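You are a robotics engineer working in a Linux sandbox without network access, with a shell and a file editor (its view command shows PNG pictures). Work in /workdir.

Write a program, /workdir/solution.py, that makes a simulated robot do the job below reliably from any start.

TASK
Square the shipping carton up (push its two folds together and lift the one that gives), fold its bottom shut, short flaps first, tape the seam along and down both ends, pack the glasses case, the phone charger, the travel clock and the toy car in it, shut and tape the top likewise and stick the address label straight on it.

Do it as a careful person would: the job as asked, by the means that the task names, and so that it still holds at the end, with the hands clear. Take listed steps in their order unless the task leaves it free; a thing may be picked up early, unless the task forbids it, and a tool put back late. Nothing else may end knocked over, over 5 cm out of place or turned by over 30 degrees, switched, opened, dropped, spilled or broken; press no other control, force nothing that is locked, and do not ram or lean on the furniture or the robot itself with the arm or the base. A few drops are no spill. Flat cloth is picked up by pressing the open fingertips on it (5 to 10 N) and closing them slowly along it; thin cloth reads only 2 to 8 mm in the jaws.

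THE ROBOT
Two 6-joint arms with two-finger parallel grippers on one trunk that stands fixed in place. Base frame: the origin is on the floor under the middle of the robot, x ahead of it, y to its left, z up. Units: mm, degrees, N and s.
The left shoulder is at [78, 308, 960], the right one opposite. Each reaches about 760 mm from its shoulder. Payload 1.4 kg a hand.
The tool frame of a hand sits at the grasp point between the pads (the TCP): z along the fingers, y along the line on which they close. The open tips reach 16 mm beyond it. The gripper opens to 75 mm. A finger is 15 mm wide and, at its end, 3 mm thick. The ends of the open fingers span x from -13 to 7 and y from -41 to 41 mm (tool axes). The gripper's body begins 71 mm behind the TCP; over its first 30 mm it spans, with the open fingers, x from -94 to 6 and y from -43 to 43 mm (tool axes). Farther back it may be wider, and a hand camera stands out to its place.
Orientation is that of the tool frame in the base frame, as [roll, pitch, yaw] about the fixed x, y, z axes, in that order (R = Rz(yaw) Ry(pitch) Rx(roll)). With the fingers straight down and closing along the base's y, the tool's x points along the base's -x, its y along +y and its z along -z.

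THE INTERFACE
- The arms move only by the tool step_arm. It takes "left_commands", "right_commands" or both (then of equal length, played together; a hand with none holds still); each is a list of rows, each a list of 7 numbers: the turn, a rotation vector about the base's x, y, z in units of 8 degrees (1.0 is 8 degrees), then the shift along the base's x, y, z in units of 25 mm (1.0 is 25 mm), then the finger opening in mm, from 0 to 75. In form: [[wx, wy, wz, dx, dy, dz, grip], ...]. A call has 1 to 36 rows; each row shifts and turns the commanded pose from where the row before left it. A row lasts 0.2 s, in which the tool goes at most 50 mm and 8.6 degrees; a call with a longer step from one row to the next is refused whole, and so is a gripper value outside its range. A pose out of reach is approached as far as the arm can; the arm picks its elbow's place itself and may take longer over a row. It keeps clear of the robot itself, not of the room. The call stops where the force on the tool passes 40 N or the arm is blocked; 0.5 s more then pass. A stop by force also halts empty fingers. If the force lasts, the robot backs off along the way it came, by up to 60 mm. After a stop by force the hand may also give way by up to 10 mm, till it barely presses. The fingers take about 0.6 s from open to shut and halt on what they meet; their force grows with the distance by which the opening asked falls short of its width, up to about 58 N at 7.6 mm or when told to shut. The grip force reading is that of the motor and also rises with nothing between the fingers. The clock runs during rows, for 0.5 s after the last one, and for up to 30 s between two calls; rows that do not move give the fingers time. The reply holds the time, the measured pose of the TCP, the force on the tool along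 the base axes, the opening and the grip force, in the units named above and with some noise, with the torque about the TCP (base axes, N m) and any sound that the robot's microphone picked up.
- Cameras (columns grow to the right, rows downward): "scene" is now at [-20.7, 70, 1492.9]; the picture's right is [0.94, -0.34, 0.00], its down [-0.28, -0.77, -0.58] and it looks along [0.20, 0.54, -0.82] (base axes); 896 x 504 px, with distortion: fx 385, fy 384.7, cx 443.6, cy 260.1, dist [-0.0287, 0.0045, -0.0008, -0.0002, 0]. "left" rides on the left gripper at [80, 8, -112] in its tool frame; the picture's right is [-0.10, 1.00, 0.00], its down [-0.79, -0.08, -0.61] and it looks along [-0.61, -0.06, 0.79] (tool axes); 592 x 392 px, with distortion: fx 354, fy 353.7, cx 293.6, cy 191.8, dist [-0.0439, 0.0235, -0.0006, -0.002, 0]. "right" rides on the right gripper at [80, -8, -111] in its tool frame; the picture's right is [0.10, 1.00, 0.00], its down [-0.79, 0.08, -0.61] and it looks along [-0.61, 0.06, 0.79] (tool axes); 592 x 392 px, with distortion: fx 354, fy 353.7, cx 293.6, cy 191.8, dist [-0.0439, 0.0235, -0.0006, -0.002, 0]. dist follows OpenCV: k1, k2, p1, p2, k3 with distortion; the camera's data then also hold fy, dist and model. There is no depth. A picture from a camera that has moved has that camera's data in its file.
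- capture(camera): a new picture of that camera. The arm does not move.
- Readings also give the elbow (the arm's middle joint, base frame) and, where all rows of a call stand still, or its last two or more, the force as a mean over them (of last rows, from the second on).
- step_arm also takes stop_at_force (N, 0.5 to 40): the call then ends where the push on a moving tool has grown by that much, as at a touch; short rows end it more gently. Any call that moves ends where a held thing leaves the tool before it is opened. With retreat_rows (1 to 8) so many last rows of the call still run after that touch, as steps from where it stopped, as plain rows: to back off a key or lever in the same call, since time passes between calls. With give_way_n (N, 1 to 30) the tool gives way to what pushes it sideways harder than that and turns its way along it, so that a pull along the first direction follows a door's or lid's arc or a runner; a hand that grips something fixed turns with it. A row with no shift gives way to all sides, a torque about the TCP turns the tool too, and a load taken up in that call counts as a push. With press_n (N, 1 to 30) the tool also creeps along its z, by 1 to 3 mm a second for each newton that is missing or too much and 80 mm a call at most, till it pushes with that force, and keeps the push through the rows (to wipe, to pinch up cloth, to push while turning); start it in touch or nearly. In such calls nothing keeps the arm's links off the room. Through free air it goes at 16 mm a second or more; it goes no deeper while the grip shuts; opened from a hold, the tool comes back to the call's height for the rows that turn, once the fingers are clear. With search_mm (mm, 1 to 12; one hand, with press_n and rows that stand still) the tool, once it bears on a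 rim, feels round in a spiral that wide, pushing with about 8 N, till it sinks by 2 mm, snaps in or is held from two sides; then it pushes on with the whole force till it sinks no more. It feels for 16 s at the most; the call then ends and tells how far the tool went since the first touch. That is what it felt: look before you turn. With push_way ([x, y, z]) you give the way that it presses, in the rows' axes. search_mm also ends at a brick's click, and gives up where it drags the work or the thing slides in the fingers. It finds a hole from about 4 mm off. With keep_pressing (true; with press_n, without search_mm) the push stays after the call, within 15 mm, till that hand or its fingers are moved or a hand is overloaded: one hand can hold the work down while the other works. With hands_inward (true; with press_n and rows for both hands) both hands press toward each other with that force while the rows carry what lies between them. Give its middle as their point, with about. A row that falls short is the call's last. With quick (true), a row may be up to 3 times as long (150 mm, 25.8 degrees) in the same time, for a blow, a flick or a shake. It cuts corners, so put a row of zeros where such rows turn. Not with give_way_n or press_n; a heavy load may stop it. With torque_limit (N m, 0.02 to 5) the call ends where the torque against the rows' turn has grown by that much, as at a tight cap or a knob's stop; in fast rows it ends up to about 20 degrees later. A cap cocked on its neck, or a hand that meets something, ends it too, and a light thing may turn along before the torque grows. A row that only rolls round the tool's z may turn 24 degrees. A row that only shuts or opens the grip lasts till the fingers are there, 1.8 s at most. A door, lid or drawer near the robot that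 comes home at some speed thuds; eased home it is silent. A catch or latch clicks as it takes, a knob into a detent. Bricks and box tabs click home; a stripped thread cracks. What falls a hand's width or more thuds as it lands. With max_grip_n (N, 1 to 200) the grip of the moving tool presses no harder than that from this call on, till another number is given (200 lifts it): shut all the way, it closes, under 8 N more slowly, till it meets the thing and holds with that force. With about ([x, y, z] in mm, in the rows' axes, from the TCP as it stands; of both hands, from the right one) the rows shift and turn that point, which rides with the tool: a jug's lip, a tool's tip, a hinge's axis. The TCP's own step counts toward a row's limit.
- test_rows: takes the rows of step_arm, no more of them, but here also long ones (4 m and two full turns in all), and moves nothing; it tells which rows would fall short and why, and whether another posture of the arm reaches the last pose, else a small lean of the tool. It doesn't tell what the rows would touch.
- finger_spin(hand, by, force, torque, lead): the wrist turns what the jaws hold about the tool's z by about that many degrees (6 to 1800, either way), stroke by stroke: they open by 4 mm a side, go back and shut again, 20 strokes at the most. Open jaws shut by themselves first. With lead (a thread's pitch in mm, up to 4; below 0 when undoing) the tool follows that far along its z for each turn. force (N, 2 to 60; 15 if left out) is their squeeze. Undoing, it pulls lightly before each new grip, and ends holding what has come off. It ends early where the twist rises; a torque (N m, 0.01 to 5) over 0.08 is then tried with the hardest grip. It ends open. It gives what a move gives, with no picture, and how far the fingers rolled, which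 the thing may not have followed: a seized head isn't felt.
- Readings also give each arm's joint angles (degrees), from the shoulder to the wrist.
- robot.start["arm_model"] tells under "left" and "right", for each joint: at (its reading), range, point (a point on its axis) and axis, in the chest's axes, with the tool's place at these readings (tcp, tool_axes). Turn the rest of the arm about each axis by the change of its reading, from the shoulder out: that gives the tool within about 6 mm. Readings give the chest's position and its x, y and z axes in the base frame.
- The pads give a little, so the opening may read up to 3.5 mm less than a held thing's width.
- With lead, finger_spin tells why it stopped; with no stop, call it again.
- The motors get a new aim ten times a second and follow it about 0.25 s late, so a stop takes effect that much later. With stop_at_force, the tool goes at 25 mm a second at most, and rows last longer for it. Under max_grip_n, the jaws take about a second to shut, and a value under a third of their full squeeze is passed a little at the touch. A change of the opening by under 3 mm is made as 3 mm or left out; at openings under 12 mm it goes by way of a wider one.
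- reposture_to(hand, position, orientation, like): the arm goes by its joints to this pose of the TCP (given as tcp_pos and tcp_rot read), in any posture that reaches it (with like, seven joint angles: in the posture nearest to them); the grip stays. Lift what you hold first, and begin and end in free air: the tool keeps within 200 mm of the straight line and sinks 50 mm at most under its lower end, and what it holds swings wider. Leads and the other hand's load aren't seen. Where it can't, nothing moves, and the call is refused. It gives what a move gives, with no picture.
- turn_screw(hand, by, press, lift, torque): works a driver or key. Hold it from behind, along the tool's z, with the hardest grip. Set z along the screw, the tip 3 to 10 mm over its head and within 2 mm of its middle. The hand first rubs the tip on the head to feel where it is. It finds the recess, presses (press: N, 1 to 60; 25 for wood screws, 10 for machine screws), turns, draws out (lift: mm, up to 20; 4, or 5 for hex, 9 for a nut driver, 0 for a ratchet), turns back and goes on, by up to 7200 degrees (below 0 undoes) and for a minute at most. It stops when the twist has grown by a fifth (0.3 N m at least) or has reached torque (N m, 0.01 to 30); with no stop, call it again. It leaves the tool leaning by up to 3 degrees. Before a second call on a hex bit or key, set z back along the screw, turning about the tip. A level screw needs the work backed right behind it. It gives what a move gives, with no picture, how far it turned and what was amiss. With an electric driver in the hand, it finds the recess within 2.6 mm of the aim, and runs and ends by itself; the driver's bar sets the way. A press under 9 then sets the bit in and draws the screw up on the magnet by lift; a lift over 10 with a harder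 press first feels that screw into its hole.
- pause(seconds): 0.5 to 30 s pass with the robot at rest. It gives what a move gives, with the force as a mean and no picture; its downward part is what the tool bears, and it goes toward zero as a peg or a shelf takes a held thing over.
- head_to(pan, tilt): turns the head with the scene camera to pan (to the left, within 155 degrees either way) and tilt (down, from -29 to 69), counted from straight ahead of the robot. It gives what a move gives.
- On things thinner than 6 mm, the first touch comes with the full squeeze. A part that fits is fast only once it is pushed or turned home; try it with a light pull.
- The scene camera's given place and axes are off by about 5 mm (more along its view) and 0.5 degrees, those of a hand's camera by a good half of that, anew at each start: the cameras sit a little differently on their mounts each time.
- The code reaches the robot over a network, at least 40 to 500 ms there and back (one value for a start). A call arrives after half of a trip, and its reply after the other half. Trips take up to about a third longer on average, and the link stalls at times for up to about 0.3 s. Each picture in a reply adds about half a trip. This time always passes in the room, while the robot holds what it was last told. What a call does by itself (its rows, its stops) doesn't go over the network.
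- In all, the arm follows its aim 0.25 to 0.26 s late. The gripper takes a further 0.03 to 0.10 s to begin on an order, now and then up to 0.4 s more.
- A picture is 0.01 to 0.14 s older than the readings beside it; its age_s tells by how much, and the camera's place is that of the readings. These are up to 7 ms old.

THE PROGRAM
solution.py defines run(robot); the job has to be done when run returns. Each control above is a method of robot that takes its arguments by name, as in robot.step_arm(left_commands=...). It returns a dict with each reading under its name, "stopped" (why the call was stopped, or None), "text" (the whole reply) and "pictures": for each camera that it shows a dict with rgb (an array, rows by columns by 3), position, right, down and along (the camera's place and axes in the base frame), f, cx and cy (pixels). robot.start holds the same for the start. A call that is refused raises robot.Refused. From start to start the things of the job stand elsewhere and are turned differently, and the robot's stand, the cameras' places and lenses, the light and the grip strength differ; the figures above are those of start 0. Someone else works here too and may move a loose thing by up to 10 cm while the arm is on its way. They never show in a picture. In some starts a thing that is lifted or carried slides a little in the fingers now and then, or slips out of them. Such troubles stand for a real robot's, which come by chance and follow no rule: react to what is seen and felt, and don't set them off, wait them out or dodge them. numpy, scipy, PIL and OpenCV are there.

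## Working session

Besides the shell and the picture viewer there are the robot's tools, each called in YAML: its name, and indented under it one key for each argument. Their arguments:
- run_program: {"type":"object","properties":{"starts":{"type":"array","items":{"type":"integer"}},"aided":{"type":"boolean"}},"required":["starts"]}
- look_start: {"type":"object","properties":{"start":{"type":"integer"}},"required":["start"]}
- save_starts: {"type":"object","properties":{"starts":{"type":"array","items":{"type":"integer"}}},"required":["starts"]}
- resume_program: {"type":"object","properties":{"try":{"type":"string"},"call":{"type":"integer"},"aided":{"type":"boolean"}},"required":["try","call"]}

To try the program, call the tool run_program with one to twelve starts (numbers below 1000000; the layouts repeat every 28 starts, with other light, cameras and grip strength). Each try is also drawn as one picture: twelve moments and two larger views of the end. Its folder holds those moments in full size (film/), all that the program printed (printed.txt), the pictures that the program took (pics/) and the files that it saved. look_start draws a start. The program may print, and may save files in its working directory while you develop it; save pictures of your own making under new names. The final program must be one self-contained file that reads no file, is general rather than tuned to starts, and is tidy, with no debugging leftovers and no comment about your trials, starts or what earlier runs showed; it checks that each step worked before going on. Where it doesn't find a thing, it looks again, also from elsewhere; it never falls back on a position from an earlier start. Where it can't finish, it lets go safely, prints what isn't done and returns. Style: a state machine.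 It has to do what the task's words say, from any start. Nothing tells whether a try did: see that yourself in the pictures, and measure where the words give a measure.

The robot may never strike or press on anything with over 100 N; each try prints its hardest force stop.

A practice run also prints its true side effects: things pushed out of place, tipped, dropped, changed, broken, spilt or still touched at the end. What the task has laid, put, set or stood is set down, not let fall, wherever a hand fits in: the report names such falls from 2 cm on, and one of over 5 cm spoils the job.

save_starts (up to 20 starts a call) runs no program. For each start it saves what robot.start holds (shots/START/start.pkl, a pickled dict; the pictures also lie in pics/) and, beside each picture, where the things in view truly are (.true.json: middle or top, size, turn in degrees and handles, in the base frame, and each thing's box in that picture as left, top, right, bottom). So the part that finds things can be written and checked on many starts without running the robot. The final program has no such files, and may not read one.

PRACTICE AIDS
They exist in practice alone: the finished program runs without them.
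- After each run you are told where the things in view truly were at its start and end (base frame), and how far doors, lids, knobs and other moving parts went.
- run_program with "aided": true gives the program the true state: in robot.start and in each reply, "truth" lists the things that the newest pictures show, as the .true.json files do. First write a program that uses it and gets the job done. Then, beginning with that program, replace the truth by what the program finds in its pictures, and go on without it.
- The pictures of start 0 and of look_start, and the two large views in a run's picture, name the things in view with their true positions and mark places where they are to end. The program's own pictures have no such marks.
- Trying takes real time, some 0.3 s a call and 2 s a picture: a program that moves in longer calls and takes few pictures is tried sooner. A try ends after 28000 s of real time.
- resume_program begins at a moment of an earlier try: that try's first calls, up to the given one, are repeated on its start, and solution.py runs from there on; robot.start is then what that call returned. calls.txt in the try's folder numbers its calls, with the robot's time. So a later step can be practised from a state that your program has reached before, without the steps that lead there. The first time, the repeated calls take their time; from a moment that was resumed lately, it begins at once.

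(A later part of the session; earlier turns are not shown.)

```bash
cd /workdir && cat src/g_job.py
```

```text
# ---------------------------------------------------------------- the job

PATIENCE = 6                                     # setbacks in a row, after which the job is given up


class Job:
    """The state machine. Each state looks, acts, checks what came of it and returns the next state."""

    def __init__(self, robot):
        self.robot = robot
        self.body = Body(robot)
        self.eyes = Eyes(robot, self.body)
        self.things = {}                         # what is on the table, by name
        self.intended = None                     # the carton as the step under way is to leave it
        self.gun_home = None                     # where the tape gun belongs
        self.fallen = set()                      # what has slipped from a hand and lies where it fell
        self.strips = 0                          # of tape; a seam takes two
        self.packed = []
        self.label_hold = None                   # the label as it lay, and the hand's stance on it
        self.gun_back = self.labelled = self.smoothed = False
        self.setbacks = self.in_a_row = 0

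    def run(self):
        state = self.next_state()
        while state and self.in_a_row < PATIENCE and self.setbacks < 5 * PATIENCE:
            state = self.go_through(state)
        if state:
            self.give_up()

    def go_through(self, state):
        self.body.left.adrift = self.body.right.adrift = True
        try:
            state()
        except (Setback, self.robot.Refused) as setback:
            print(f'{state.__name__}: {setback}')
            self.in_a_row, self.setbacks = self.in_a_row + 1, self.setbacks + 1
            return self.recover
        if state != self.recover:
            self.in_a_row = 0
        return self.next_state()

    @property
    def least_room(self):
        """What the hands make do with; less when a step has failed before."""
        return max(0, SCANT - 3 * self.in_a_row)

    @property
    def restless(self):
        """Whether a step has failed so often that it is better tried at another spot."""
        return self.in_a_row in (2, 4)

    def next_state(self):
        """The first step that is not done yet."""
        if not self.things:
            return self.look_round
        carton = self.things['carton']
        due = ((self.calibrate, not self.eyes.calibrated),
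               (self.square_up, carton.lying and carton.corner < 45),
               (self.tip_over, carton.lying or (self.strips == 2 and not any(carton.lower))),
               (self.pack, self.strips == 2 and len(self.packed) < len(GOODS)),
               (self.fold_short_flaps, min(carton.upper[::2]) < 50),
               (self.fold_long_flaps, min(carton.upper[1::2]) < 33),
               (self.tape, self.strips < 4),
               (self.tidy_gun, not self.gun_back),
               (self.take_label, not self.label_hold),
               (self.stick_label, not self.labelled),
               (self.smooth_label, not self.smoothed))
        return next((state for state, is_due in due if is_due), None)

    def not_done(self):
        carton = self.things.get('carton')
        steps = (('squaring the carton up', not carton or carton.corner < 45),
                 ('shutting and taping its bottom', self.strips < 2),
                 *((f'packing the {name}', name not in self.packed) for name in GOODS),
                 ('shutting and taping its top', self.strips < 4),
                 ('putting the tape gun back', self.strips and not self.gun_back),
                 ('sticking the label on', not self.smoothed))
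        return [step for step, is_open in steps if is_open]

    def obstacles(self, *spared):
        return sum((thing.bulk for name, thing in self.things.items() if name not in spared), TRUNK)

    def room(self, ways, *spared):
        return least(plan(self.body, self.obstacles('carton', *spared), ways))

    def plan(self, ways, *spared):
        chosen = plan(self.body, self.obstacles('carton', *spared), ways)
        if least(chosen) < self.least_room:
            raise Setback('the hands have no room')
        return chosen

    def gaps_round(self, carton, places):
        """At each place (x, y, yaw), how far the carton keeps from other things and its middle part from the edge."""
        table, obstacles = self.things['table'], self.obstacles('carton') + self.gun_home.bulk
        outline = np.unique((replace(carton, centre=NONE, yaw=0).blocks.balls(45) / 5).round() * 5, axis=0)
        for place in places:
            balls = carried(outline, on_table(place), rot(Z, place[2]))
            yield min(obstacles.gaps(balls).min(), inside_edge(table, 0.55 * on_table(place) + 0.45 * balls[:, :3]))

    def best_spot(self, carton, steps, *spared):
        """Where the carton leaves the hands most room for the first of some steps.

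        If possible, that holds when it stands a little askew, and for the other steps too.
        """
        obstacles, rng, rated = self.obstacles('carton', *spared), np.random.default_rng(self.setbacks), []
        wishes = [(steps[0], 4), (steps[0], -4), *((ways_at, 0) for ways_at in steps[1:])]

        def merit(ways_at, place, enough):
            return rough_merit(self.body, obstacles, ways_at(carton.at(place)), enough)

        def cost(place):
            way = norm((place - carton.place) / (60, 60, 25))
            return way + 3 * bool(way) + 20 * self.restless * max(0, 1 - way)

        def rate(places, count):
            free = itertools.islice(((gap, place) for gap, place in zip(self.gaps_round(carton, places), places)
                                     if gap > SCANT or (place == carton.place).all()), count)
            hopes = [(merit(steps[0], place, np.clip(gap + 6, ENOUGH, 20)) - cost(place), place) for gap, place in free]
            for value, place in sorted(hopes, key=lambda hope: -hope[0]):
                for ways_at, turn in wishes:
                    hopeless = len(rated) > 2 and value < rated[0][0]
                    value -= 0.3 * (28 if hopeless else min(28, 16 - merit(ways_at, place + Z * turn, 16)))
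                rated.append((value, place))
                rated.sort(key=lambda spot: -spot[0])

        rate([carton.place, *rng.uniform((340, -200, -140), (620, 280, 10), (5000, 3))], 90)
        for spread in (40, 25, 15, 8):
            centres = rng.choice([place for _, place in rated[:spread // 8]], 200)
            rate(rng.normal(centres, (spread, spread, spread / 3)), 14)
        return carton.at(rated[0][1])

    def approach(self, **aims):
        for hand, aim in aims.items():
            self.body.arms[hand].grip = aim.grip
        self.body.travel(self.obstacles(), **aims)
        self.body.settle(*aims, tolerance=2)

    def make_sure_of(self, name, camera='scene'):
        if has_moved(self.eyes.view(camera), self.things[name]):
            raise Setback(f'the {name} has been moved')

    def put_back(self, hand):
        """Set what a hand holds down where it belongs."""
        arm = self.body.arms[hand]
        above, grasp = arm.load.way_back
        self.approach(**{hand: above.by(grip=0)})
        self.body.go(step=6, **{hand: grasp.by(grip=0)})
        self.things[arm.load.thing.name] = arm.load.thing
        self.fallen.discard(arm.load.thing.name)
        arm.let_go()
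        self.body.go(step=10, **{hand: [grasp.by(grip=0)] * 3 + [grasp, above]})

    def begin(self, ways):
        """Plan a step and bring the hands to its beginning; tell the rest of their paths."""
        paths = {hand: choice.aims for hand, choice in self.plan(ways).items()}
        self.approach(**{hand: path[0] for hand, path in paths.items()})
        return {hand: path[1:] for hand, path in paths.items()}

    def perform(self, ways, intended, lead=None):
        """Do something to the carton, and see what has become of it."""
        paths = self.begin(ways)
        self.make_sure_of('carton')
        self.intended = intended
        (lead or partial(self.body.go, step=8, turn=4))(**paths)
        return self.find_carton()

    def find_carton(self):
        """Look at the carton: where it is meant to be and where it was, ever more widely, at last from a hand."""
        guesses = [guess for guess in (self.intended, self.things['carton']) if guess]
        obstacles = self.obstacles('carton') + guesses[0].blocks
        for camera in ('scene', 'left'):
            lookouts = self.viewpoints(camera, guesses[0].frame[0], (400, 500), 45)[:1] if camera in HANDS else ()
            self.body.travel(obstacles, **self.parked() | {camera: self.body.left.posture(q) for q in lookouts})
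            view, fits = self.eyes.view(camera), []
            for radius, turn, enough in ((36, 12, 0.7), (110, 42, 0.55), (200, 90, 0.5)):
                fits += [match_carton(view, guess, radius, turn) for guess in guesses]
                carton, share = max(fits, key=lambda fit: evidence(view, cardboard(view), fit[0].blocks))
                if share > enough:
                    self.things['carton'], self.intended = carton, None
                    return carton
        raise Setback('the carton is not to be seen')

    def parked(self, *hands):
        return {hand: self.body.arms[hand].posture(PARKED) for hand in hands or HANDS}

    def look_closely(self, name, hand):
        """Look at a thing from just above it; if it is not there, look round it, and then from farther off."""
        enough = 0.57 if name == 'gun' else 0.45
        for _ in range(4):
            thing = self.things[name]
            self.begin(peering(hand, thing.middle, self.things['carton'], along=thing.yaw if name == 'gun' else None))
            view = self.eyes.view(hand)
            score, self.things[name] = search(view, thing, [thing.centre], 21, thing.yaw + np.arange(-30, 31, 6), 3)
            if score > enough - 0.03 * self.in_a_row and not has_moved(view, self.things[name]):
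                return view
            score, self.things[name] = search(view, thing, [thing.centre], 110, range(0, 360, 10), 5)
            if score < enough + 0.05:
                self.park()
                self.things[name] = search(self.eyes.view(), thing, [thing.centre], 130, range(0, 360, 8), 4)[1]
        raise Setback(f'the {name} is not to be seen')

    def shift_carton(self, goal):
        """Take the carton to a goal, or by one hold to a place from which that is easier."""
        carton, rng = self.things['carton'], np.random.default_rng(self.setbacks)

        def is_free(begin, end):
            gaps = list(self.gaps_round(carton, np.linspace(begin, end, 9)))
            return min(gaps) >= min(gaps[0] - 2, SCANT)

        def way_left(place):
            return norm((goal.place - place) * (1, 1, 3)) + 300 * (not is_free(place, goal.place))

        shares = rng.uniform(0, 1, (150, 1))
        places = goal.place + shares * (carton.place - goal.place + rng.normal(0, (60, 60, 10), (150, 3)))
        places = [place for place in (goal.place, *places)
                  if abs(place[2] - carton.yaw) <= 100 and is_free(carton.place, place)]
        for means, place in itertools.product((means_of_moving, towing), sorted(places, key=way_left)[::3]):
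            stop = (carton if means is towing else goal).at(place)
            ways = means(carton, stop)
            if ways and self.room(ways) >= self.least_room:
                return self.perform(ways, stop)
        raise Setback('the hands cannot shift the carton')

    def make_room(self, steps, *spared):
        """Shift the carton, if need be, to where the hands have room for the next steps; tell where it is then."""
        def room(spot):
            return self.room(steps[0](spot), *spared)

        carton = self.things['carton']
        if room(carton) < ENOUGH or self.restless:
            aim = goal = self.best_spot(carton, steps, *spared)
            wanted = np.clip(room(goal) - 3, SCANT, ENOUGH - 1)
            for shifts in range(5):
                if (room(carton) >= wanted and shifts >= self.restless) or carton.way_to(goal) < 3:
                    break
                carton = self.shift_carton(aim)
                aim = goal.at(goal.place + np.clip(aim.place - carton.place, (-5, -5, -2), (5, 5, 2)))
        return carton

    def park(self, *hands):
        self.body.travel(self.obstacles(), **self.parked(*hands))

    def viewpoints(self, hand, target, distances, tilt):
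        """Free postures in which a hand's camera looks at a point."""
        arm, rng, postures = self.body.arms[hand], np.random.default_rng(0), []
        for _ in range(500):
            R = rot(heading(rng.uniform(0, 360)), rng.uniform(0, tilt)) @ axes(-Z, heading(rng.uniform(0, 360)))
            R = R @ axes(CLEAR_SIGHT, X).T
            postures.append(arm.joints(Aim(target, R, CAMERA_AT + CLEAR_SIGHT * rng.uniform(*distances))))
        postures = np.array(postures)
        free = self.body.clearance(self.obstacles(), **{hand: postures}).min(axis=1) > 40
        return postures[free & (joint_room(postures) > 8)]

    def look_round(self):
        """Find all things; turn the head to either side for those that do not show clearly."""
        pan, found = self.robot.start['head pan, tilt'][0], {}
        self.park()
        for aside, tilt in ((0, 52), (-25, 45), (25, 45), (0, 64)):
            self.robot.head_to(pan=pan + aside, tilt=tilt)
            for name, match in survey(self.eyes.view()).items():
                if name not in found or found[name][0] < min(match[0], CONVINCING[name]):
                    found[name] = match
            if all(score >= CONVINCING[name] for name, (score, _) in found.items()):
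                break
        self.robot.head_to(pan=pan, tilt=52)
        if found['carton'][0] < CONVINCING['carton']:
            raise Setback('the flat carton is not to be seen')
        self.things = {name: thing for name, (_, thing) in found.items()}

    def find_label(self, carton):
        """The label on the carton's top."""
        view = self.eyes.view()
        score, label = scan(view, whiteness(view), label_on(carton, 0, 0), 80, carton.yaw + np.arange(45, 136, 2), 3)
        return label if score > 0.6 else None

    def calibrate(self):
        carton, shots = self.things['carton'], [('scene', self.eyes.raw('scene'))]
        for hand in HANDS:
            postures, chosen = self.viewpoints(hand, carton.centre, (250, 370), 45), []
            for _ in range(10):
                unlike = [norm((postures - q) * (1, 1, 1, 1, 1.5, 0.6)) for q in chosen or [postures.mean(axis=0)]]
                chosen.append(postures[np.min(unlike, axis=0).argmax()])
            for q in sorted(chosen, key=lambda q: q[5]):
                self.body.travel(self.obstacles(), **{hand: self.body.arms[hand].posture(q)})
                shots.append((hand, self.eyes.raw(hand)))
            self.park(hand)
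        self.make_sure_of('carton')
        self.things['carton'] = self.eyes.calibrate(shots, carton)
        view = self.eyes.view()
        for name in self.things.keys() - {'carton'}:
< truncated lines 291-296 >
...table'], obstacles=self.obstacles('carton'))
        carton, body = self.make_room([ways_at, lambda spot: tipping(spot.opened(75))]), self.body
        (aside, lean, twist), stance = (choice.numbers for choice in self.plan(ways_at(carton)).values())
        u, v, _ = carton.R.T

        def hold_down(first_depth, depth, *attitude):
            body.reach(left=pin(carton, first_depth, aside, *attitude).by(left_level), step=8, tolerance=0.9)
            over = pin(carton, depth, aside, *attitude).by(left_level)
            on = over.by(v * 3 - Z * 3)
            body.go(left=[over, on, on.by(push=v - Z * 2), on.by(push=PIN + v * 2)], step=4)

        def swing(corners, force):
            stages = [(0, 0)] * (corners[0] == 0) + [(corner, force) for corner in corners]
            body.go(step=7, right=[on_fold(carton, *stage, *stance).by(right_level) for stage in stages])
            if corners[0] == 0 and body.right.lack() < -14:
                raise Setback('the finger has slipped off the fold')

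        before, beside = pin(carton, -14, aside), on_fold(carton, 0, 0, *stance).by(u * 16)
        self.approach(left=before.by(Z * 25), right=beside.by(Z * 25))
        self.make_sure_of('carton')
        levels = body.feel(-Z, left=before.by(-Z * BOARD), right=beside.by(-Z * 2))
        left_level, right_level = levels['left'] + Z * 3.3, levels['right'] + Z
        body.go(left=before.by(left_level + Z * 10), right=beside.by(right_level + Z * 8), step=8)
        body.reach(right=beside.by(right_level))
        if carton.corner < 5:
            hold_down(-14, 5)
            swing((0, 5, 15, 22), 4)
            swing((12, 5, 0), 1)
            body.go(right=beside.by(right_level))
            body.go(left=body.left.aim.by(Z * 5 - v * 5, push=NONE))
        hold_down(0, lean / 4 + 2, lean, twist)
        self.intended = carton.opened(78)
        swing((0, 5, 15, 35), 4)
        swing(range(45, 151, 15), 2.5)
        body.go(step=6, right=[on_fold(carton, corner, 0, *stance).by(u * (150 - corner) * 0.4)
                               for corner in range(150, 70, -15)])
        body.go(step=8, left=[body.left.aim.by(Z * 8, push=NONE), pin(carton, -10, aside, lean, twist).by(Z * 30)])
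        if self.find_carton().corner < 45:
            raise Setback('the carton has fallen flat again')

    def tip_over(self):
        carton = self.make_room([tipping, lambda spot: (folding_short if spot.lying else tipping)(spot.tipped())])
        if self.perform(tipping(carton), replace(carton, corner=90).tipped()).lying == carton.lying:
            raise Setback('the carton has not turned over')

    def fold_short_flaps(self):
        carton = self.things['carton']
        if abs(carton.corner - 90) > 3:
            carton = self.shift_carton(self.best_spot(replace(carton, corner=90), [truing, folding_short, folding_short]))
        carton = self.make_room([folding_short, lambda spot: folding_long(with_flaps(spot, short=89)), taping])
        if abs(carton.corner - 90) > 3:
            raise Setback('the carton is out of square')
        carton = self.perform(folding_short(carton), with_flaps(replace(carton, corner=90), short=89), self.body.insist)
        if min(carton.upper[::2]) < 50:
            raise Setback('a short flap still stands up')

    def fold_long_flaps(self):
        carton = self.make_room([folding_long, taping])
        carton = self.perform(folding_long(carton), with_flaps(carton, short=90, long=46), self.body.insist)
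        if min(carton.upper[1::2]) < 33:
            raise Setback('a long flap still stands up')

    def handy_place(self):
        """The place nearest to the gun's own from which the left hand can fetch it."""
        home, carton, obstacles = self.gun_home, self.things['carton'], self.obstacles('gun')
        changes = np.random.default_rng(0).normal(0, (1, 1, 0.5), (300, 3)) * np.linspace(0, 80, 300)[:, None]
        for spot in sorted((home.at(home.place + change) for change in changes), key=home.way_to):
            (gap, edge), (own_gap, own_edge) = ((obstacles.gaps(gun.bulk.balls()).min(),
                                                 inside_edge(self.things['table'], gun.centre[None])) for gun in (spot, home))
            if gap >= min(own_gap, SCANT) and edge >= min(own_edge, 40) and self.room(fetching(spot, carton), 'gun') >= ENOUGH:
                return spot
        raise Setback('the tape gun is out of reach')

    def slide_gun(self, goal):
        (hand, choice), = self.plan(sliding(self.things['gun'], goal, self.things['carton']), 'gun').items()
        self.approach(**{hand: choice.aims[0]})
        self.make_sure_of('gun')
        self.body.go(step=6, turn=3, **{hand: choice.aims[1:]})
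        self.things['gun'] = goal
        self.look_closely('gun', 'left')

    def look_at_gun(self):
        """Where the gun lies. If someone has given it another place, it belongs there from now on."""
        believed = self.things['gun']
        self.look_closely('gun', 'left')
        if 'gun' not in self.fallen and norm(self.things['gun'].centre - believed.centre) > 40:
            self.gun_home = self.things['gun']
        return self.things['gun']

    def take_gun(self):
        """Pick the tape gun up; tell how its handle sits in the jaws."""
        body, carton, gun, rest = self.body, self.things['carton'], self.look_at_gun(), self.handy_place()
        if self.room(fetching(gun, carton), 'gun') < self.least_room:
            self.slide_gun(rest)
        above, grasp = self.plan(fetching(self.things['gun'], carton), 'gun')['left'].aims
        way_back = self.plan(fetching(rest, carton), 'gun')['left'].aims
        self.approach(left=above)
        self.make_sure_of('gun')
        body.reach(left=grasp, step=12)
        body.set_grip(left=0)
        if not 15 < body.left.width < 30:
            raise Setback('the hand has missed the tape gun')
        seat = handle_end(self.eyes.view('left'))
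        if not 2 < seat < 11:
            raise Setback('the tape gun sits badly in the hand')
        del self.things['gun']
        body.left.take_up(replace(GUN, thing=rest, way_back=way_back))
        body.go(left=above.by(grip=0), step=8)
        return seat

    def tape(self):
        carton, body = self.make_room([taping]), self.body
        seat, sway = self.take_gun(), GUN_SWAY + (0, 0, 6, -6)[self.in_a_row % 4]
        self.make_sure_of('carton')
        self.begin(taping(carton, 0, sway))
        droop = handle_end(self.eyes.view('left')) - seat
        if not -3 < droop < 8:
            raise Setback('the tape gun has slid in the fingers')
        gun, holder = (choice.aims for choice in self.plan(taping(carton, droop, sway)).values())
        self.intended = with_flaps(carton, short=90, long=90)
        body.go(right=holder[1:5], step=6)
        body.reach(left=gun[5], step=8)
        body.go(left=gun[6:13], step=6, turn=3)
        body.settle('left', tolerance=3)
        wall = body.feel(carton.R[:, 0], left=gun[13])['left']
        body.go(left=[aim.by(wall) for aim in gun[13:]], right=holder[13:], step=6, turn=3)
        self.park('right')
        self.put_back('left')
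        self.check_tape(carton.upper)
        self.strips += 1
        if self.strips % 2:
            self.things['carton'] = self.things['carton'].end_for_end()

    def check_tape(self, flaps_before):
        """See that the tape runs along the seam, as far as it should by now, and down the near end."""
        carton, view = with_flaps(self.find_carton(), short=90, long=90), self.eyes.view()
        along, across, _ = carton.R.T
        on_top = tape_shows(view, on_seam(carton, np.arange(-100, 101 * (self.strips % 2), 10)[:, None], 0), across)
        self.things['carton'] = carton if on_top.mean() > 0.4 else replace(carton, upper=flaps_before)
        end = on_seam(carton, -LENGTH / 2 - BOARD, np.arange(-45, -9, 5)[:, None])
        if dot(unit(end[0] - view.p), along) < 0.2:
            self.begin(peering('left', end[-1], self.things['carton'], along))
            view = self.eyes.view('left')
        if not on_top.all() or tape_shows(view, end, across).mean() < 0.8:
            raise Setback('the tape has not stuck all the way')

    def tidy_gun(self):
        if self.look_at_gun().way_to(self.gun_home) > 30:
            self.slide_gun(self.gun_home)
        if self.things['gun'].way_to(self.gun_home) > 35:
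            raise Setback('the tape gun is not in its place')
        self.gun_back = True

    def pack(self):
        body = self.body
        waiting = [name for name in GOODS if name not in self.packed]
        name = waiting[0]

        def ways_at(spot, k=0):
            others = sum((self.things[other].bulk for other in waiting[k + 1:]), self.things['tray'].bulk)
            return packing(spot, self.things[waiting[k]], others, self.packed + waiting[:k])

        def check_hold():
            if abs(body.right.width - GOODS[name].width) > 9:
                raise Setback(f'the {name} is not in the hand')

        view = self.look_closely(name, 'right')
        if name == 'charger':
            self.things[name] = max((self.things[name].moved(NONE, turn) for turn in (0, 180)), key=partial(prong_lines, view))
        carton = self.make_room([partial(ways_at, k=k) for k in range(len(waiting))], 'tray', *waiting)
        hover, pick, place, within, above = self.plan(ways_at(carton), 'tray', *waiting)['right'].aims
        self.approach(right=hover)
        self.make_sure_of(name, 'right')
        body.reach(right=[pick.by(pick.R[:, 2] * -30), pick], step=12)
        body.set_grip(GENTLE, right=0)
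        check_hold()
        good = self.things.pop(name)
        body.right.take_up(Load(0.7, place.at, pick.holding(good.bulk), good, (hover, pick)))
        body.go(right=[pick.by(Z * 30, grip=0), hover.by(grip=0)], step=10)
        check_hold()
        self.approach(right=above.by(grip=0))
        self.make_sure_of('carton')
        body.go(right=within.by(grip=0), step=10)
        for shift, lack in ((0, 11), (8, 11), (-8, 11), (0, 36 if good.toppled or self.in_a_row else 16)):
            down = place.by(carton.R[:, 0] * shift, grip=0)
            body.reach(right=down.by(Z * 42), step=10, tolerance=3)
            body.go(right=down.by(push=Z * -1.5), step=6, rest=2)
            check_hold()
            if body.right.lack() < lack:
                break
        else:
            raise Setback('the hand does not get down into the carton')
        body.right.let_go()
        self.packed.append(name)
        body.set_grip(right=body.right.width + 11)
        body.go(right=[within.by(grip=None), above.by(grip=None)], step=14)
        self.find_carton()

    def take_label(self):
        body, label = self.body, self.things['label']
        if dot(self.things['feeder'].centre - label.centre, label.R[:, 1]) < 0:
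            self.things['label'] = label = label.moved(NONE, 180)
        self.things['feeder'] = feeder_under(label)
        carton = self.make_room([partial(labelling, label=label)], 'label')
        view = self.look_closely('label', 'right')
        seen = sized_up(view, self.things['label'])
        self.things['label'] = label = replace(seen, yaw=label.yaw + wrap(seen.yaw - label.yaw, 180))
        self.things['feeder'] = feeder_under(label)
        choice = self.plan(labelling(carton, label), 'label')['right']
        before, hold, lifted, *_ = choice.aims
        self.approach(right=before)
        body.reach(right=hold, step=8)
        for back in (4, 8, 12):
            body.set_grip(right=0)
            if body.right.width < 2:
                break
            body.reach(right=[body.right.aim.by(grip=hold.grip), hold.by(label.R[:, 1] * -back)], step=4)
        else:
            raise Setback('the fingers close on the feeder')
        body.go(right=lifted, step=4)
        view = self.eyes.view()
        if scan(view, whiteness(view), label, 12, [label.yaw], 3)[0] > 0.62:
            raise Setback('the label is still on the feeder')
        del self.things['label']
        self.label_hold = label, choice.numbers
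        body.right.take_up(Load(balls=hold.holding(label.blocks)))

    def stick_label(self):
        body, carton = self.body, self.things['carton']
        chosen = self.plan(labelling(carton, *self.label_hold))
        (*_, above, laid, away), (waiting, *_, press) = chosen['right'].aims, chosen['left'].aims
        self.approach(right=above)
        self.make_sure_of('carton')
        body.reach(right=above.by(Z * -25), step=6, tolerance=2)
        body.go(right=laid, step=5)
        body.right.load = Load()
        self.approach(left=waiting)
        body.go(left=[press.by(Z * 6, push=NONE), press], step=8)
        self.labelled = True
        body.go(right=[laid.by(grip=away.grip), away], step=4)
        body.go(left=waiting)

    def smooth_label(self):
        label = self.find_label(self.find_carton())
        if not label:
            self.things['label'], self.label_hold, self.labelled = self.label_hold[0], None, False
            raise Setback('the label is not on the carton')
        carton = self.perform(smoothing(label), None)
        label = self.find_label(carton)
        if not label or abs(wrap(label.yaw - carton.yaw, 90)) > 8:
            raise Setback('the label does not lie straight on the carton')
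        self.smoothed = True

    def note_fall(self, arm):
        """What has slipped from a hand lies about under it."""
        carton, (_, grasp) = self.things['carton'], arm.load.way_back
        thing = arm.load.thing.moved((arm.here().tcp - grasp.tcp) * (1, 1, 0))
        if thing.name in GOODS and (abs((thing.centre - carton.centre) @ carton.R) < (LENGTH / 2, WIDTH / 2, 1)).all():
            print(f'The {thing.name} has slipped into the carton.')
            self.packed.append(thing.name)
        else:
            self.things[thing.name] = thing
            self.fallen.add(thing.name)
        arm.let_go()

    def recover(self):
        """Get the hands free and clear, and see how things stand."""
        for hand, arm in self.body.arms.items():
            if arm.load.thing:
                self.body.move(rest=3, **{hand: arm.here()})
            if arm.load.thing and arm.width < 8:
                self.note_fall(arm)
            if not len(arm.load.balls):
                self.body.move(**{hand: arm.here().by(grip=min(75, arm.width + 25))})
        self.body.back_off(self.obstacles())
        for hand, arm in self.body.arms.items():
            if arm.load.thing:
                self.park(OTHER[hand])
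                self.put_back(hand)
        if self.things:
            self.find_carton()

    def give_up(self):
        with suppress(Setback, self.robot.Refused):
            self.recover()
        for hand, arm in self.body.arms.items():
            if arm.load.thing:
                self.body.set_down(hand)
        self.body.back_off(self.obstacles())
        print('Not done:', ', '.join(self.not_done()))
```

```bash
cd /workdir && sed -n 286,300p src/g_job.py; cat src/c_plan.py; cat dev/mock.py dev/mock_eyes.py; cat dev/hooks.py
```

```text
            self.park(hand)
        self.make_sure_of('carton')
        self.things['carton'] = self.eyes.calibrate(shots, carton)
        view = self.eyes.view()
        for name in self.things.keys() - {'carton'}:
            thing = self.things[name]
            self.things[name] = search(view, thing, [thing.centre], 30, thing.yaw + vec(-2, 0, 2), 3)[1]
        self.gun_home = self.things['gun']

    def square_up(self):
        ways_at = partial(squaring, table=self.things['table'], obstacles=self.obstacles('carton'))
        carton, body = self.make_room([ways_at, lambda spot: tipping(spot.opened(75))]), self.body
        (aside, lean, twist), stance = (choice.numbers for choice in self.plan(ways_at(carton)).values())
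        u, v, _ = carton.R.T

# ---------------------------------------------------------------- planning

AMPLE, ENOUGH, SCANT = 25.0, 12.0, 6.0           # room: more is no better, it is not worth making more, it barely does
# How much nearer than the forearm each ball may come to the work: the fingertips touch it.
LEEWAY = np.r_[np.repeat((99, 99, 22, 17, 15, 14, 14, 14), 2), [12] * (len(HAND_BALLS) + 2), [0] * 7]
GUARDED = [25, 26, 27, 30, 31, 32]               # the balls of wrist and camera


class Ways:
    """The paths that a hand may take: a function of some numbers, and the lowest, best and highest of each."""

    def __init__(self, path, *ranges, load=None, fuss=16, room=AMPLE, limits=Q_HIGH):
        self.path, self.load, self.fuss, self.limits = path, load, fuss, limits
        self.room = np.clip(room, -AMPLE, AMPLE)
        self.low, self.best, self.high = np.array(ranges, float).T

    def draw(self, rng, about, spread):
        reach, count = (self.high - self.low) * spread, min(6 ** len(about), 300)
        low, high = np.maximum(self.low, about - reach), np.minimum(self.high, about + reach)
        return np.vstack([about, rng.uniform(low, high, (count, len(about)))])

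    def oddness(self, numbers):
        return self.fuss * (((numbers - self.best) / (self.high - self.low + 1e-9)) ** 2).sum(axis=1)


@dataclass
class Choice:
    """One of a hand's ways, and the room that it leaves to joint limits, obstacles and the other arm."""
    ways: Ways
    numbers: np.ndarray
    room: float = -1e3
    merit: float = -1e3
    balls: np.ndarray = None

    @property
    def aims(self):
        return self.ways.path(*self.numbers)


def choose(arm, ways, numbers, obstacles, other):
    """The best of some ways, given the other arm's balls at each aim of its path."""
    aims, load = ways.path(*numbers.T[..., None]), ways.load or arm.load
    q = np.stack([np.broadcast_to(arm.joints(aim), (len(numbers), 6)) for aim in aims], axis=1)
    room = np.minimum((q - Q_LOW) * (3, 3, 0.9, 3, 3, 3), (ways.limits - q) * 3).min(axis=(1, 2), initial=ways.room)
    if room.max() < -AMPLE:
        return Choice(ways, numbers[room.argmax()], room.max(), room.max())
    kept = np.argsort(-np.minimum(room + AMPLE * (np.arange(len(room)) == 0), 12), kind='stable')[:50]
    wrenches = [np.broadcast_to(aim.wrench + load.wrench(aim.R), (len(numbers), 6)) for aim in aims]
    numbers, q, room = numbers[kept], q[kept], room[kept]
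    balls = np.stack([arm.balls(q[:, k], aim.grip, load) for k, aim in enumerate(aims)], axis=1)
    # The robot keeps itself clear of where it is told to be, which under a push is not where it is.
    told = arm.nominal.balls(q + arm.give(q, np.stack(wrenches, axis=1)[kept]), 0)[..., GUARDED, :]
    gaps = [(aim.near + TABLE).gaps(balls[:, k, :len(LEEWAY)]) + LEEWAY for k, aim in enumerate(aims)]
    gaps += [obstacles.gaps(balls) + 5 * (balls[..., 3] < 18), TRUNK.gaps(told)]
    balls = np.concatenate([balls, told], axis=-2)
    if other is not None:
        gaps.append(gaps_between(balls, other) - 8)
    room = np.min([room, *(gap.reshape(len(room), -1).min(axis=1) for gap in gaps)], axis=0)
    merit = room - ways.oddness(numbers)
    best = merit.argmax()
    return Choice(ways, numbers[best], room[best], merit[best], balls[best])


def plan(body, obstacles, ways, rounds=10):
    """A choice for each hand that has ways; the hands choose in turn, ever nearer to their last choice.

    Of a list of such ways the best is taken.
    """
    if isinstance(ways, list):
        return max((plan(body, obstacles, one) for one in ways), key=partial(least, measure='merit'))
    rng = np.random.default_rng(0)
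    chosen = {hand: Choice(ways[hand], ways[hand].best) for hand in ways}
    for spread, hand in itertools.product((1, 0.5, 0.2, 1, 0.5, 0.3, 0.2, 0.15, 0.1, 0.06)[:rounds], ways):
        idle = body.arms[OTHER[hand]]
        other = chosen[idle.hand].balls if idle.hand in ways else idle.balls(idle.q)
        numbers = ways[hand].draw(rng, chosen[hand].numbers, spread)
        chosen[hand] = choose(body.arms[hand], ways[hand], numbers, obstacles, other)
        if chosen[hand].balls is None:
            return {hand: chosen[hand]}
    return chosen


def least(chosen, measure='room'):
    return min(getattr(choice, measure) for choice in chosen.values())


def rough_merit(body, obstacles, ways, enough):
    """A quick estimate of the best plan's merit, up to what is enough."""
    best = -np.inf
    for one in ways if isinstance(ways, list) else [ways]:
        if best < enough:
            best = max(best, least(plan(body, obstacles, one, 3), 'merit'))
    return min(best, enough)
# dry run of solution.py from a layout, on a robot that simply follows its rows: mock.py layouts [first state]
import sys,pickle,os,glob,time,traceback
exec(compile(open('/workdir/solution.py').read(),'solution.py','exec'))
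class Mock:
    class Refused(Exception): pass
    def __init__(s): s.start=pickle.load(open('/workdir/shots/27/start.pkl','rb')); s.S=dict(s.start,text='',stopped=None); s.t=0
    def step_arm(s,**k):
        for h in HANDS:
            rows=k.get(h+'_commands')
            if rows is None: continue
            assert 1<=len(rows)<=36; n=len(rows)
            for r in rows: assert len(r)==7 and 0<=r[6]<=75 and norm(vec(*r[3:6]))*25<=50 and norm(vec(*r[:3]))*8<=8.6,r
            a=Dev.job.body.arms[h]; q=a.joints(a.aim); p,R=a.nominal.pose(q+a.lag)
            if joint_room(q)<0: print('  !! joint limit',h,q,[f.name for f in traceback.extract_stack()[1:-3]])
            s.S[h+'_tcp_pos']=p; s.S[h+'_tcp_rot']=Rotation.from_matrix(R).as_euler('xyz',degrees=True); s.S[h+'_width']=max(r[6],22*(r[6]<1 and h=='left') if 'tape' in Dev.state else list(GOODS.values())[min(3,len(Dev.job.packed))].width*(r[6]<1) if Dev.state=='pack' else 0)
        s.t+=n*.2+.8; return dict(s.S)
    def capture(s,camera): return {'text':'','pictures':{camera:s.start['pictures'][camera]}}
    def __getattr__(s,n): return lambda **k: dict(s.S)
exec(open('/workdir/dev/mock_eyes.py').read())
Dev.state=''; Dev.log=open('/tmp/mock.log','w')
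for n in ([int(f[-6:-4]) for f in sorted(glob.glob('/workdir/runs/layout*.pkl'))] if sys.argv[1]=='all' else map(int,sys.argv[1].split(','))):
    j=Dev.job=Job(Mock()); j.things={k:(Carton if k=='carton' else Thing)(k,*t) for k,t in pickle.load(open('/workdir/runs/layout%02d.pkl'%n,'rb')).items()}
    j.park(); j.eyes.calibrated=True; j.gun_home=j.things['gun']; state=j.square_up; out=Dev.out=[]; t=time.time(); say('#### layout',n)
    try:
        while state and state.__name__ not in STOP and len(out)<150: out.append('|'+''.join(w[0] for w in state.__name__.split('_'))); say('==',state.__name__); Dev.state=state.__name__; pickle.dump(freeze(),open('/tmp/mock_%d_%s.pkl'%(n,state.__name__),'wb')); state(); state=j.next_state()
    except Exception as e: out.append('SETBACK %s %s'%(e,[f.name for f in traceback.extract_tb(e.__traceback__)][1:]))
    print(n,' '.join(out),'sim %.0f cpu %.0f'%(j.robot.t,time.time()-t),flush=True)
match_carton=lambda view,c,*a:(c,1)
_plan=Job.plan; _shift=Job.shift_carton
def _p(self,*a,**k): r=_plan(self,*a,**k); Dev.out.append('%.0f'%least(r)); return r
def _s(self,g): Dev.out.append('>(%.0f %.0f %.0f)'%(*g.centre[:2],g.yaw)); return _shift(self,g)
Job.plan=_p; Job.shift_carton=_s
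_fr=find_route
def find_route(a,b,f,cl):
    r=_fr(a,b,f,cl)
    if r: return r
    else:
        print('  NOWAY',*['%s %.0f@%d'%(q.round(),c.min(),c.argmin()) for q,c in zip((a,b),cl(np.array([a,b])))],*[x.q.round() for x in Dev.job.body.arms.values()])
search=lambda view,t,*a:(1,t)
evidence=lambda *a:0
scan=lambda view,cue,t,*a:(1,t)
handle_end=lambda v:7
tape_shows=lambda v,p,a:np.ones(len(p),bool)
has_moved=lambda *a:False
sized_up=lambda v,t:t
# appended to the sources in development builds: logging, saving and resuming
import pickle,time,traceback,os
np.set_printoptions(precision=1,suppress=True,linewidth=220)
class Dev: truth=None; log=None; n=0; t=0; T={}; job=None; shots=None; tn={}
def say(*a):
    if Dev.log is None: Dev.log=open('log.txt','w')
    print(*[('%.1f'%x if isinstance(x,float) else x) for x in a],file=Dev.log,flush=True)
class Spy:
    def __init__(s,robot): s.r=robot; s.start=robot.start; s.Refused=robot.Refused
    def __getattr__(s,name):
        def call(**k):
            Dev.n+=1; r=getattr(s.r,name)(**k); Dev.t=r.get('time_s',Dev.t); Dev.truth=r.get('truth')
            for t in r.get('truth') or []: n=t['name'].replace('shipping carton','C'); Dev.T[n]=t; Dev.tn[n]=Dev.n
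            odd=[l[:260] for l in r['text'].split('\n') if l and not l.startswith(('taken','stops so far','time_s','chest','head p','left joints allow','right joints allow')+tuple(h+'_'+k for h in HANDS for k in ('tcp','force:','wrist','width','gripper_f','joint','elbow','mean')))]
            if odd: say('  >>',Dev.n,*odd)
            if name=='capture':
                Dev.shots=Dev.shots or open('shots.pkl','wb'); c=k['camera']
                pickle.dump((Dev.n,c,dict(r['pictures'][c],rgb=cv2.imencode('.png',np.asarray(r['pictures'][c]['rgb'],np.uint8))[1]),freeze(),r.get('truth'),[f.name for f in traceback.extract_stack()[-9:-2]],Dev.state),Dev.shots); Dev.shots.flush()
            return r
        return call
def freeze():
    j=Dev.job; return dict(arms=j.body.arms,eyes={k:v for k,v in j.eyes.__dict__.items() if k not in('robot','body')},job={k:v for k,v in j.__dict__.items() if k not in('robot','body','eyes')})
def thaw(j,d):
    for h in HANDS: j.body.arms[h].__dict__.update(d['arms'][h].__dict__)
    j.eyes.__dict__.update(d['eyes']); j.__dict__.update(d['job']); j.gun_home=j.gun_home or d['job'].get('gun_rest')
def truth():
    T={n:t for n,t in Dev.T.items() if Dev.tn[n]==Dev.n}
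    return ' '.join('%s=%.0f'%(''.join('k' if w=='back' else w[0] for w in n.split()[1:]),t['now']) for n,t in sorted(T.items()) if 'now' in t and abs(t['now'])>2.5 and abs(t['now']-90.5)>1.5 and n not in('C back wall','C left wall'))+(' C=%d,%d,%d/%d/%d'%(*T['C']['centre'],T['C']['yaw'],T['C']['tilt']) if 'C' in T else '')+''.join(' %s=%s'%(n,{k:v for k,v in t.items() if k not in('name','box','handles')}) for n,t in T.items() if 'tape' in n and 'gun' not in n)+gun_error(T)+''.join(' %s=%d,%d,%d/%d/%d'%(n.split()[1],*t['centre'],t['yaw'],t['tilt']) for n,t in T.items() if n in('glasses case','phone charger','travel clock','toy car','address label') and Dev.state in('pack','take_label','stick_label','smooth_label') and moved(n,t))
def moved(n,t,last={}):
    m=norm(last.get(n,NONE)-t['centre'])>1; last[n]=vec(*t['centre']); return m
def gun_error(T):
    a=Dev.job.body.left; t=T.get('red tape gun')
    if not t or a.load.weight<3: return ''
    g=t; C=T.get('C'); w=heading(g['yaw']-90)*sin(g['tilt'])+Z*cos(g['tilt']); u=rot(w,-10.4)@-unit(vec(*g['handles'][0])-g['centre'])
    if not C or g['tilt']<60: return ''
    u=heading(g['yaw'])*math.sqrt(1-u[2]**2)+Z*u[2]; side=heading(g['yaw']-90); v0=cross(side,u); b=np.degrees(np.arcsin(np.clip(cos(g['tilt'])/v0[2],-1,1))); w=side*cos(b)+v0*sin(b)
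    yaw=wrap(C['yaw']+45,180)-45; top=vec(*C['centre'])+heading(C['yaw']+90)*76.85*(1 if C['centre'][2]>830 else -1)+Z*52.5
    return ' R%s b%.0f y%.0f'%(((g['centre']+143*u-52*cross(w,u)-top)@rot(Z,yaw)).round().astype(int),np.degrees(np.arccos(-u[2])),g['yaw']-yaw)
_move=Body.move
def move(self,left=None,right=None,**k):
    st=[f.name for f in traceback.extract_stack()[-7:-1] if f.name!='move']; P=[[p] if isinstance(p,Aim) else list(p or []) for p in (left,right)]; left,right=P
    if max(map(len,P))>1 and 'follow' not in st and any(n in st for n in FILM):
        for i in range(max(map(len,P))):
            r=move(self,*[p and p[min(i,len(p)-1)] for p in P],**k)
            if r: break
        return r
    r=_move(self,left,right,**k)
    if 'follow' not in st and 'settle' not in st:
        say('%d %s'%(Dev.n,[n for n in st if n not in('go','reach')][-1][:4]),*['%s %d,%d,%d p%.0f w%.0f'%(a.hand[0],*a.miss().round(),norm(a.aim.push),a.width) for a,p in zip(self.arms.values(),(left,right)) if p],truth())
        if FILM and any(n in st for n in FILM): [self.robot.capture(camera=c) for c in ('scene','right','left') if c=='scene' or c in FILM]
    return r
Body.move=move
_corr=Arm.correct; _settle=Body.settle
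def corr(a): Dev.sl.append('%s%.1f'%(a.hand[0],norm(a.miss()))); _corr(a)
def settle(b,*h,**k):
    Dev.sl=[]; _settle(b,*h,**k); print(Dev.n,Dev.state,*Dev.sl,'=',*['%.1f'%norm(b.arms[x].miss()) for x in h],file=open('settle.txt','a'))
Arm.correct=corr; Body.settle=settle; Dev.state=''
_re=Body.restate
def restate(b,a):
    p=a.reading[0]; _re(b,a)
    if norm(a.reading[0]-p)>2 or a.adrift: say('  restate',a.hand[0],(a.reading[0]-p).round(),a.adrift)
Body.restate=restate
def tell(c): return '(%.0f %.0f %.1f) %s c%.0f %s'%(*c.centre[:2],c.yaw,'LS'[not c.lying],c.corner,np.round(c.upper).astype(int))
_match=match_carton
def match_carton(view,g,*a):
    c,sh=_match(view,g,*a); e=''
    if Dev.tn.get('C')==Dev.n: k=1 if any(c.lower) else 3; e='err %s %.1f'%(((c.flap(k).hinge+c.flap(k,-1).hinge)/2-Dev.T['C']['centre']).round(),c.yaw-Dev.T['C']['yaw'])
    say('  seen',Dev.n,tell(g),'->',tell(c),'%.2f'%sh,e,truth().split(' C=')[0]); return c,sh
_search=search
def search(view,t,*a,**k):
    sc,f=_search(view,t,*a,**k)
    if Dev.n>50: say('  found',Dev.n,t.name,'%.2f'%sc,(f.centre-t.centre)[:2],'%.0f'%(f.yaw-t.yaw))
    return sc,f
_fe=fit_edges
def fit_edges(m,cues,*a,**k):
    r=_fe(m,cues,*a,**k)
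    if len(cues)>5: say('  shares',*['%.0f'%(100*s) for s in np.percentile(r[1],(0,25,50))])
    return r
_sv=survey
def survey(v): r=_sv(v); say('  survey',*['%s %.2f'%(n,s) for n,(s,t) in r.items() if s<CONVINCING[n]+.06]); return r
_he=handle_end
def handle_end(v): r=_he(v); say('  handle',float(r)); return r
_ts=tape_shows
def tape_shows(*a): r=_ts(*a); say('  tape',''.join('.#'[int(x)] for x in r)); return r
def brief(ch): return ' '.join('%s %.0f/%.0f %s'%(h[0],c.room,c.merit,c.numbers.round().astype(int)) for h,c in ch.items())
def spy(cls,name,show):
    f=getattr(cls,name)
    def g(*a,**k): r=f(*a,**k); say('  '+name,show(r)); return r
    setattr(cls,name,g)
spy(Job,'plan',brief); spy(Body,'feel',lambda r:[round(float(v.sum()),1) for v in r.values()])
Aim.brace=NONE
def register():
    import sys,types
    m=sys.modules.setdefault('prog',types.ModuleType('prog'))
    for c in (Chain,Arm,Aim,Load,Thing,Carton,Blocks,View,Flap): c.__module__='prog'; setattr(m,c.__name__,c)
register()
def run(robot):
    robot=Spy(robot)
    if 'left_tcp_pos' not in robot.start: robot.start=robot.pause(seconds=0.5)
    job=Dev.job=Job(robot); state=job.look_round
    if RESUME:
        off=lambda s:sum(norm(s[2]['arms'][h].reading[0]-job.body.arms[h].reading[0]) for h in HANDS)
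        n,name,d=st=min((pickle.load(open(f,'rb')) for f in RESUME),key=off); say('resumed',n,name,float(off(st))); [a.__dict__.update(adrift=True) for a in job.body.arms.values()]; thaw(job,d); Dev.n+=n; exec(SET); state=getattr(job,FIRST or name,None) or job.next_state()
    fails=0
    while state and state.__name__ not in STOP:
        job.in_a_row=fails; job.body.left.adrift=job.body.right.adrift=True; Dev.state=state.__name__; pickle.dump((Dev.n,state.__name__,freeze()),open('s%04d_%s.pkl'%(Dev.n,state.__name__),'wb')); say('==',state.__name__,Dev.n,'t',Dev.t,'cpu',time.process_time())
        try: state(); fails*=state==job.recover; state=job.next_state()
        except Exception as e:
            say(traceback.format_exc()[-700:] if not isinstance(e,Setback) else 'SETBACK %s %s'%(e,[f.name for f in traceback.extract_tb(e.__traceback__)][1:])); print(Dev.n,state.__name__,str(e)[:50]); fails+=1; job.setbacks+=1; state=job.recover
            if fails>=STRICT or not isinstance(e,Setback): return
    name=state.__name__ if state else 'end'; pickle.dump((Dev.n,name,freeze()),open('s%04d_%s.pkl'%(Dev.n,name),'wb')); say('== stop',name,Dev.n,Dev.t)
    try: 'extra' in globals() and extra(job)
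    except Exception as e: say(traceback.format_exc()[-700:]); print('extra failed',e)
```

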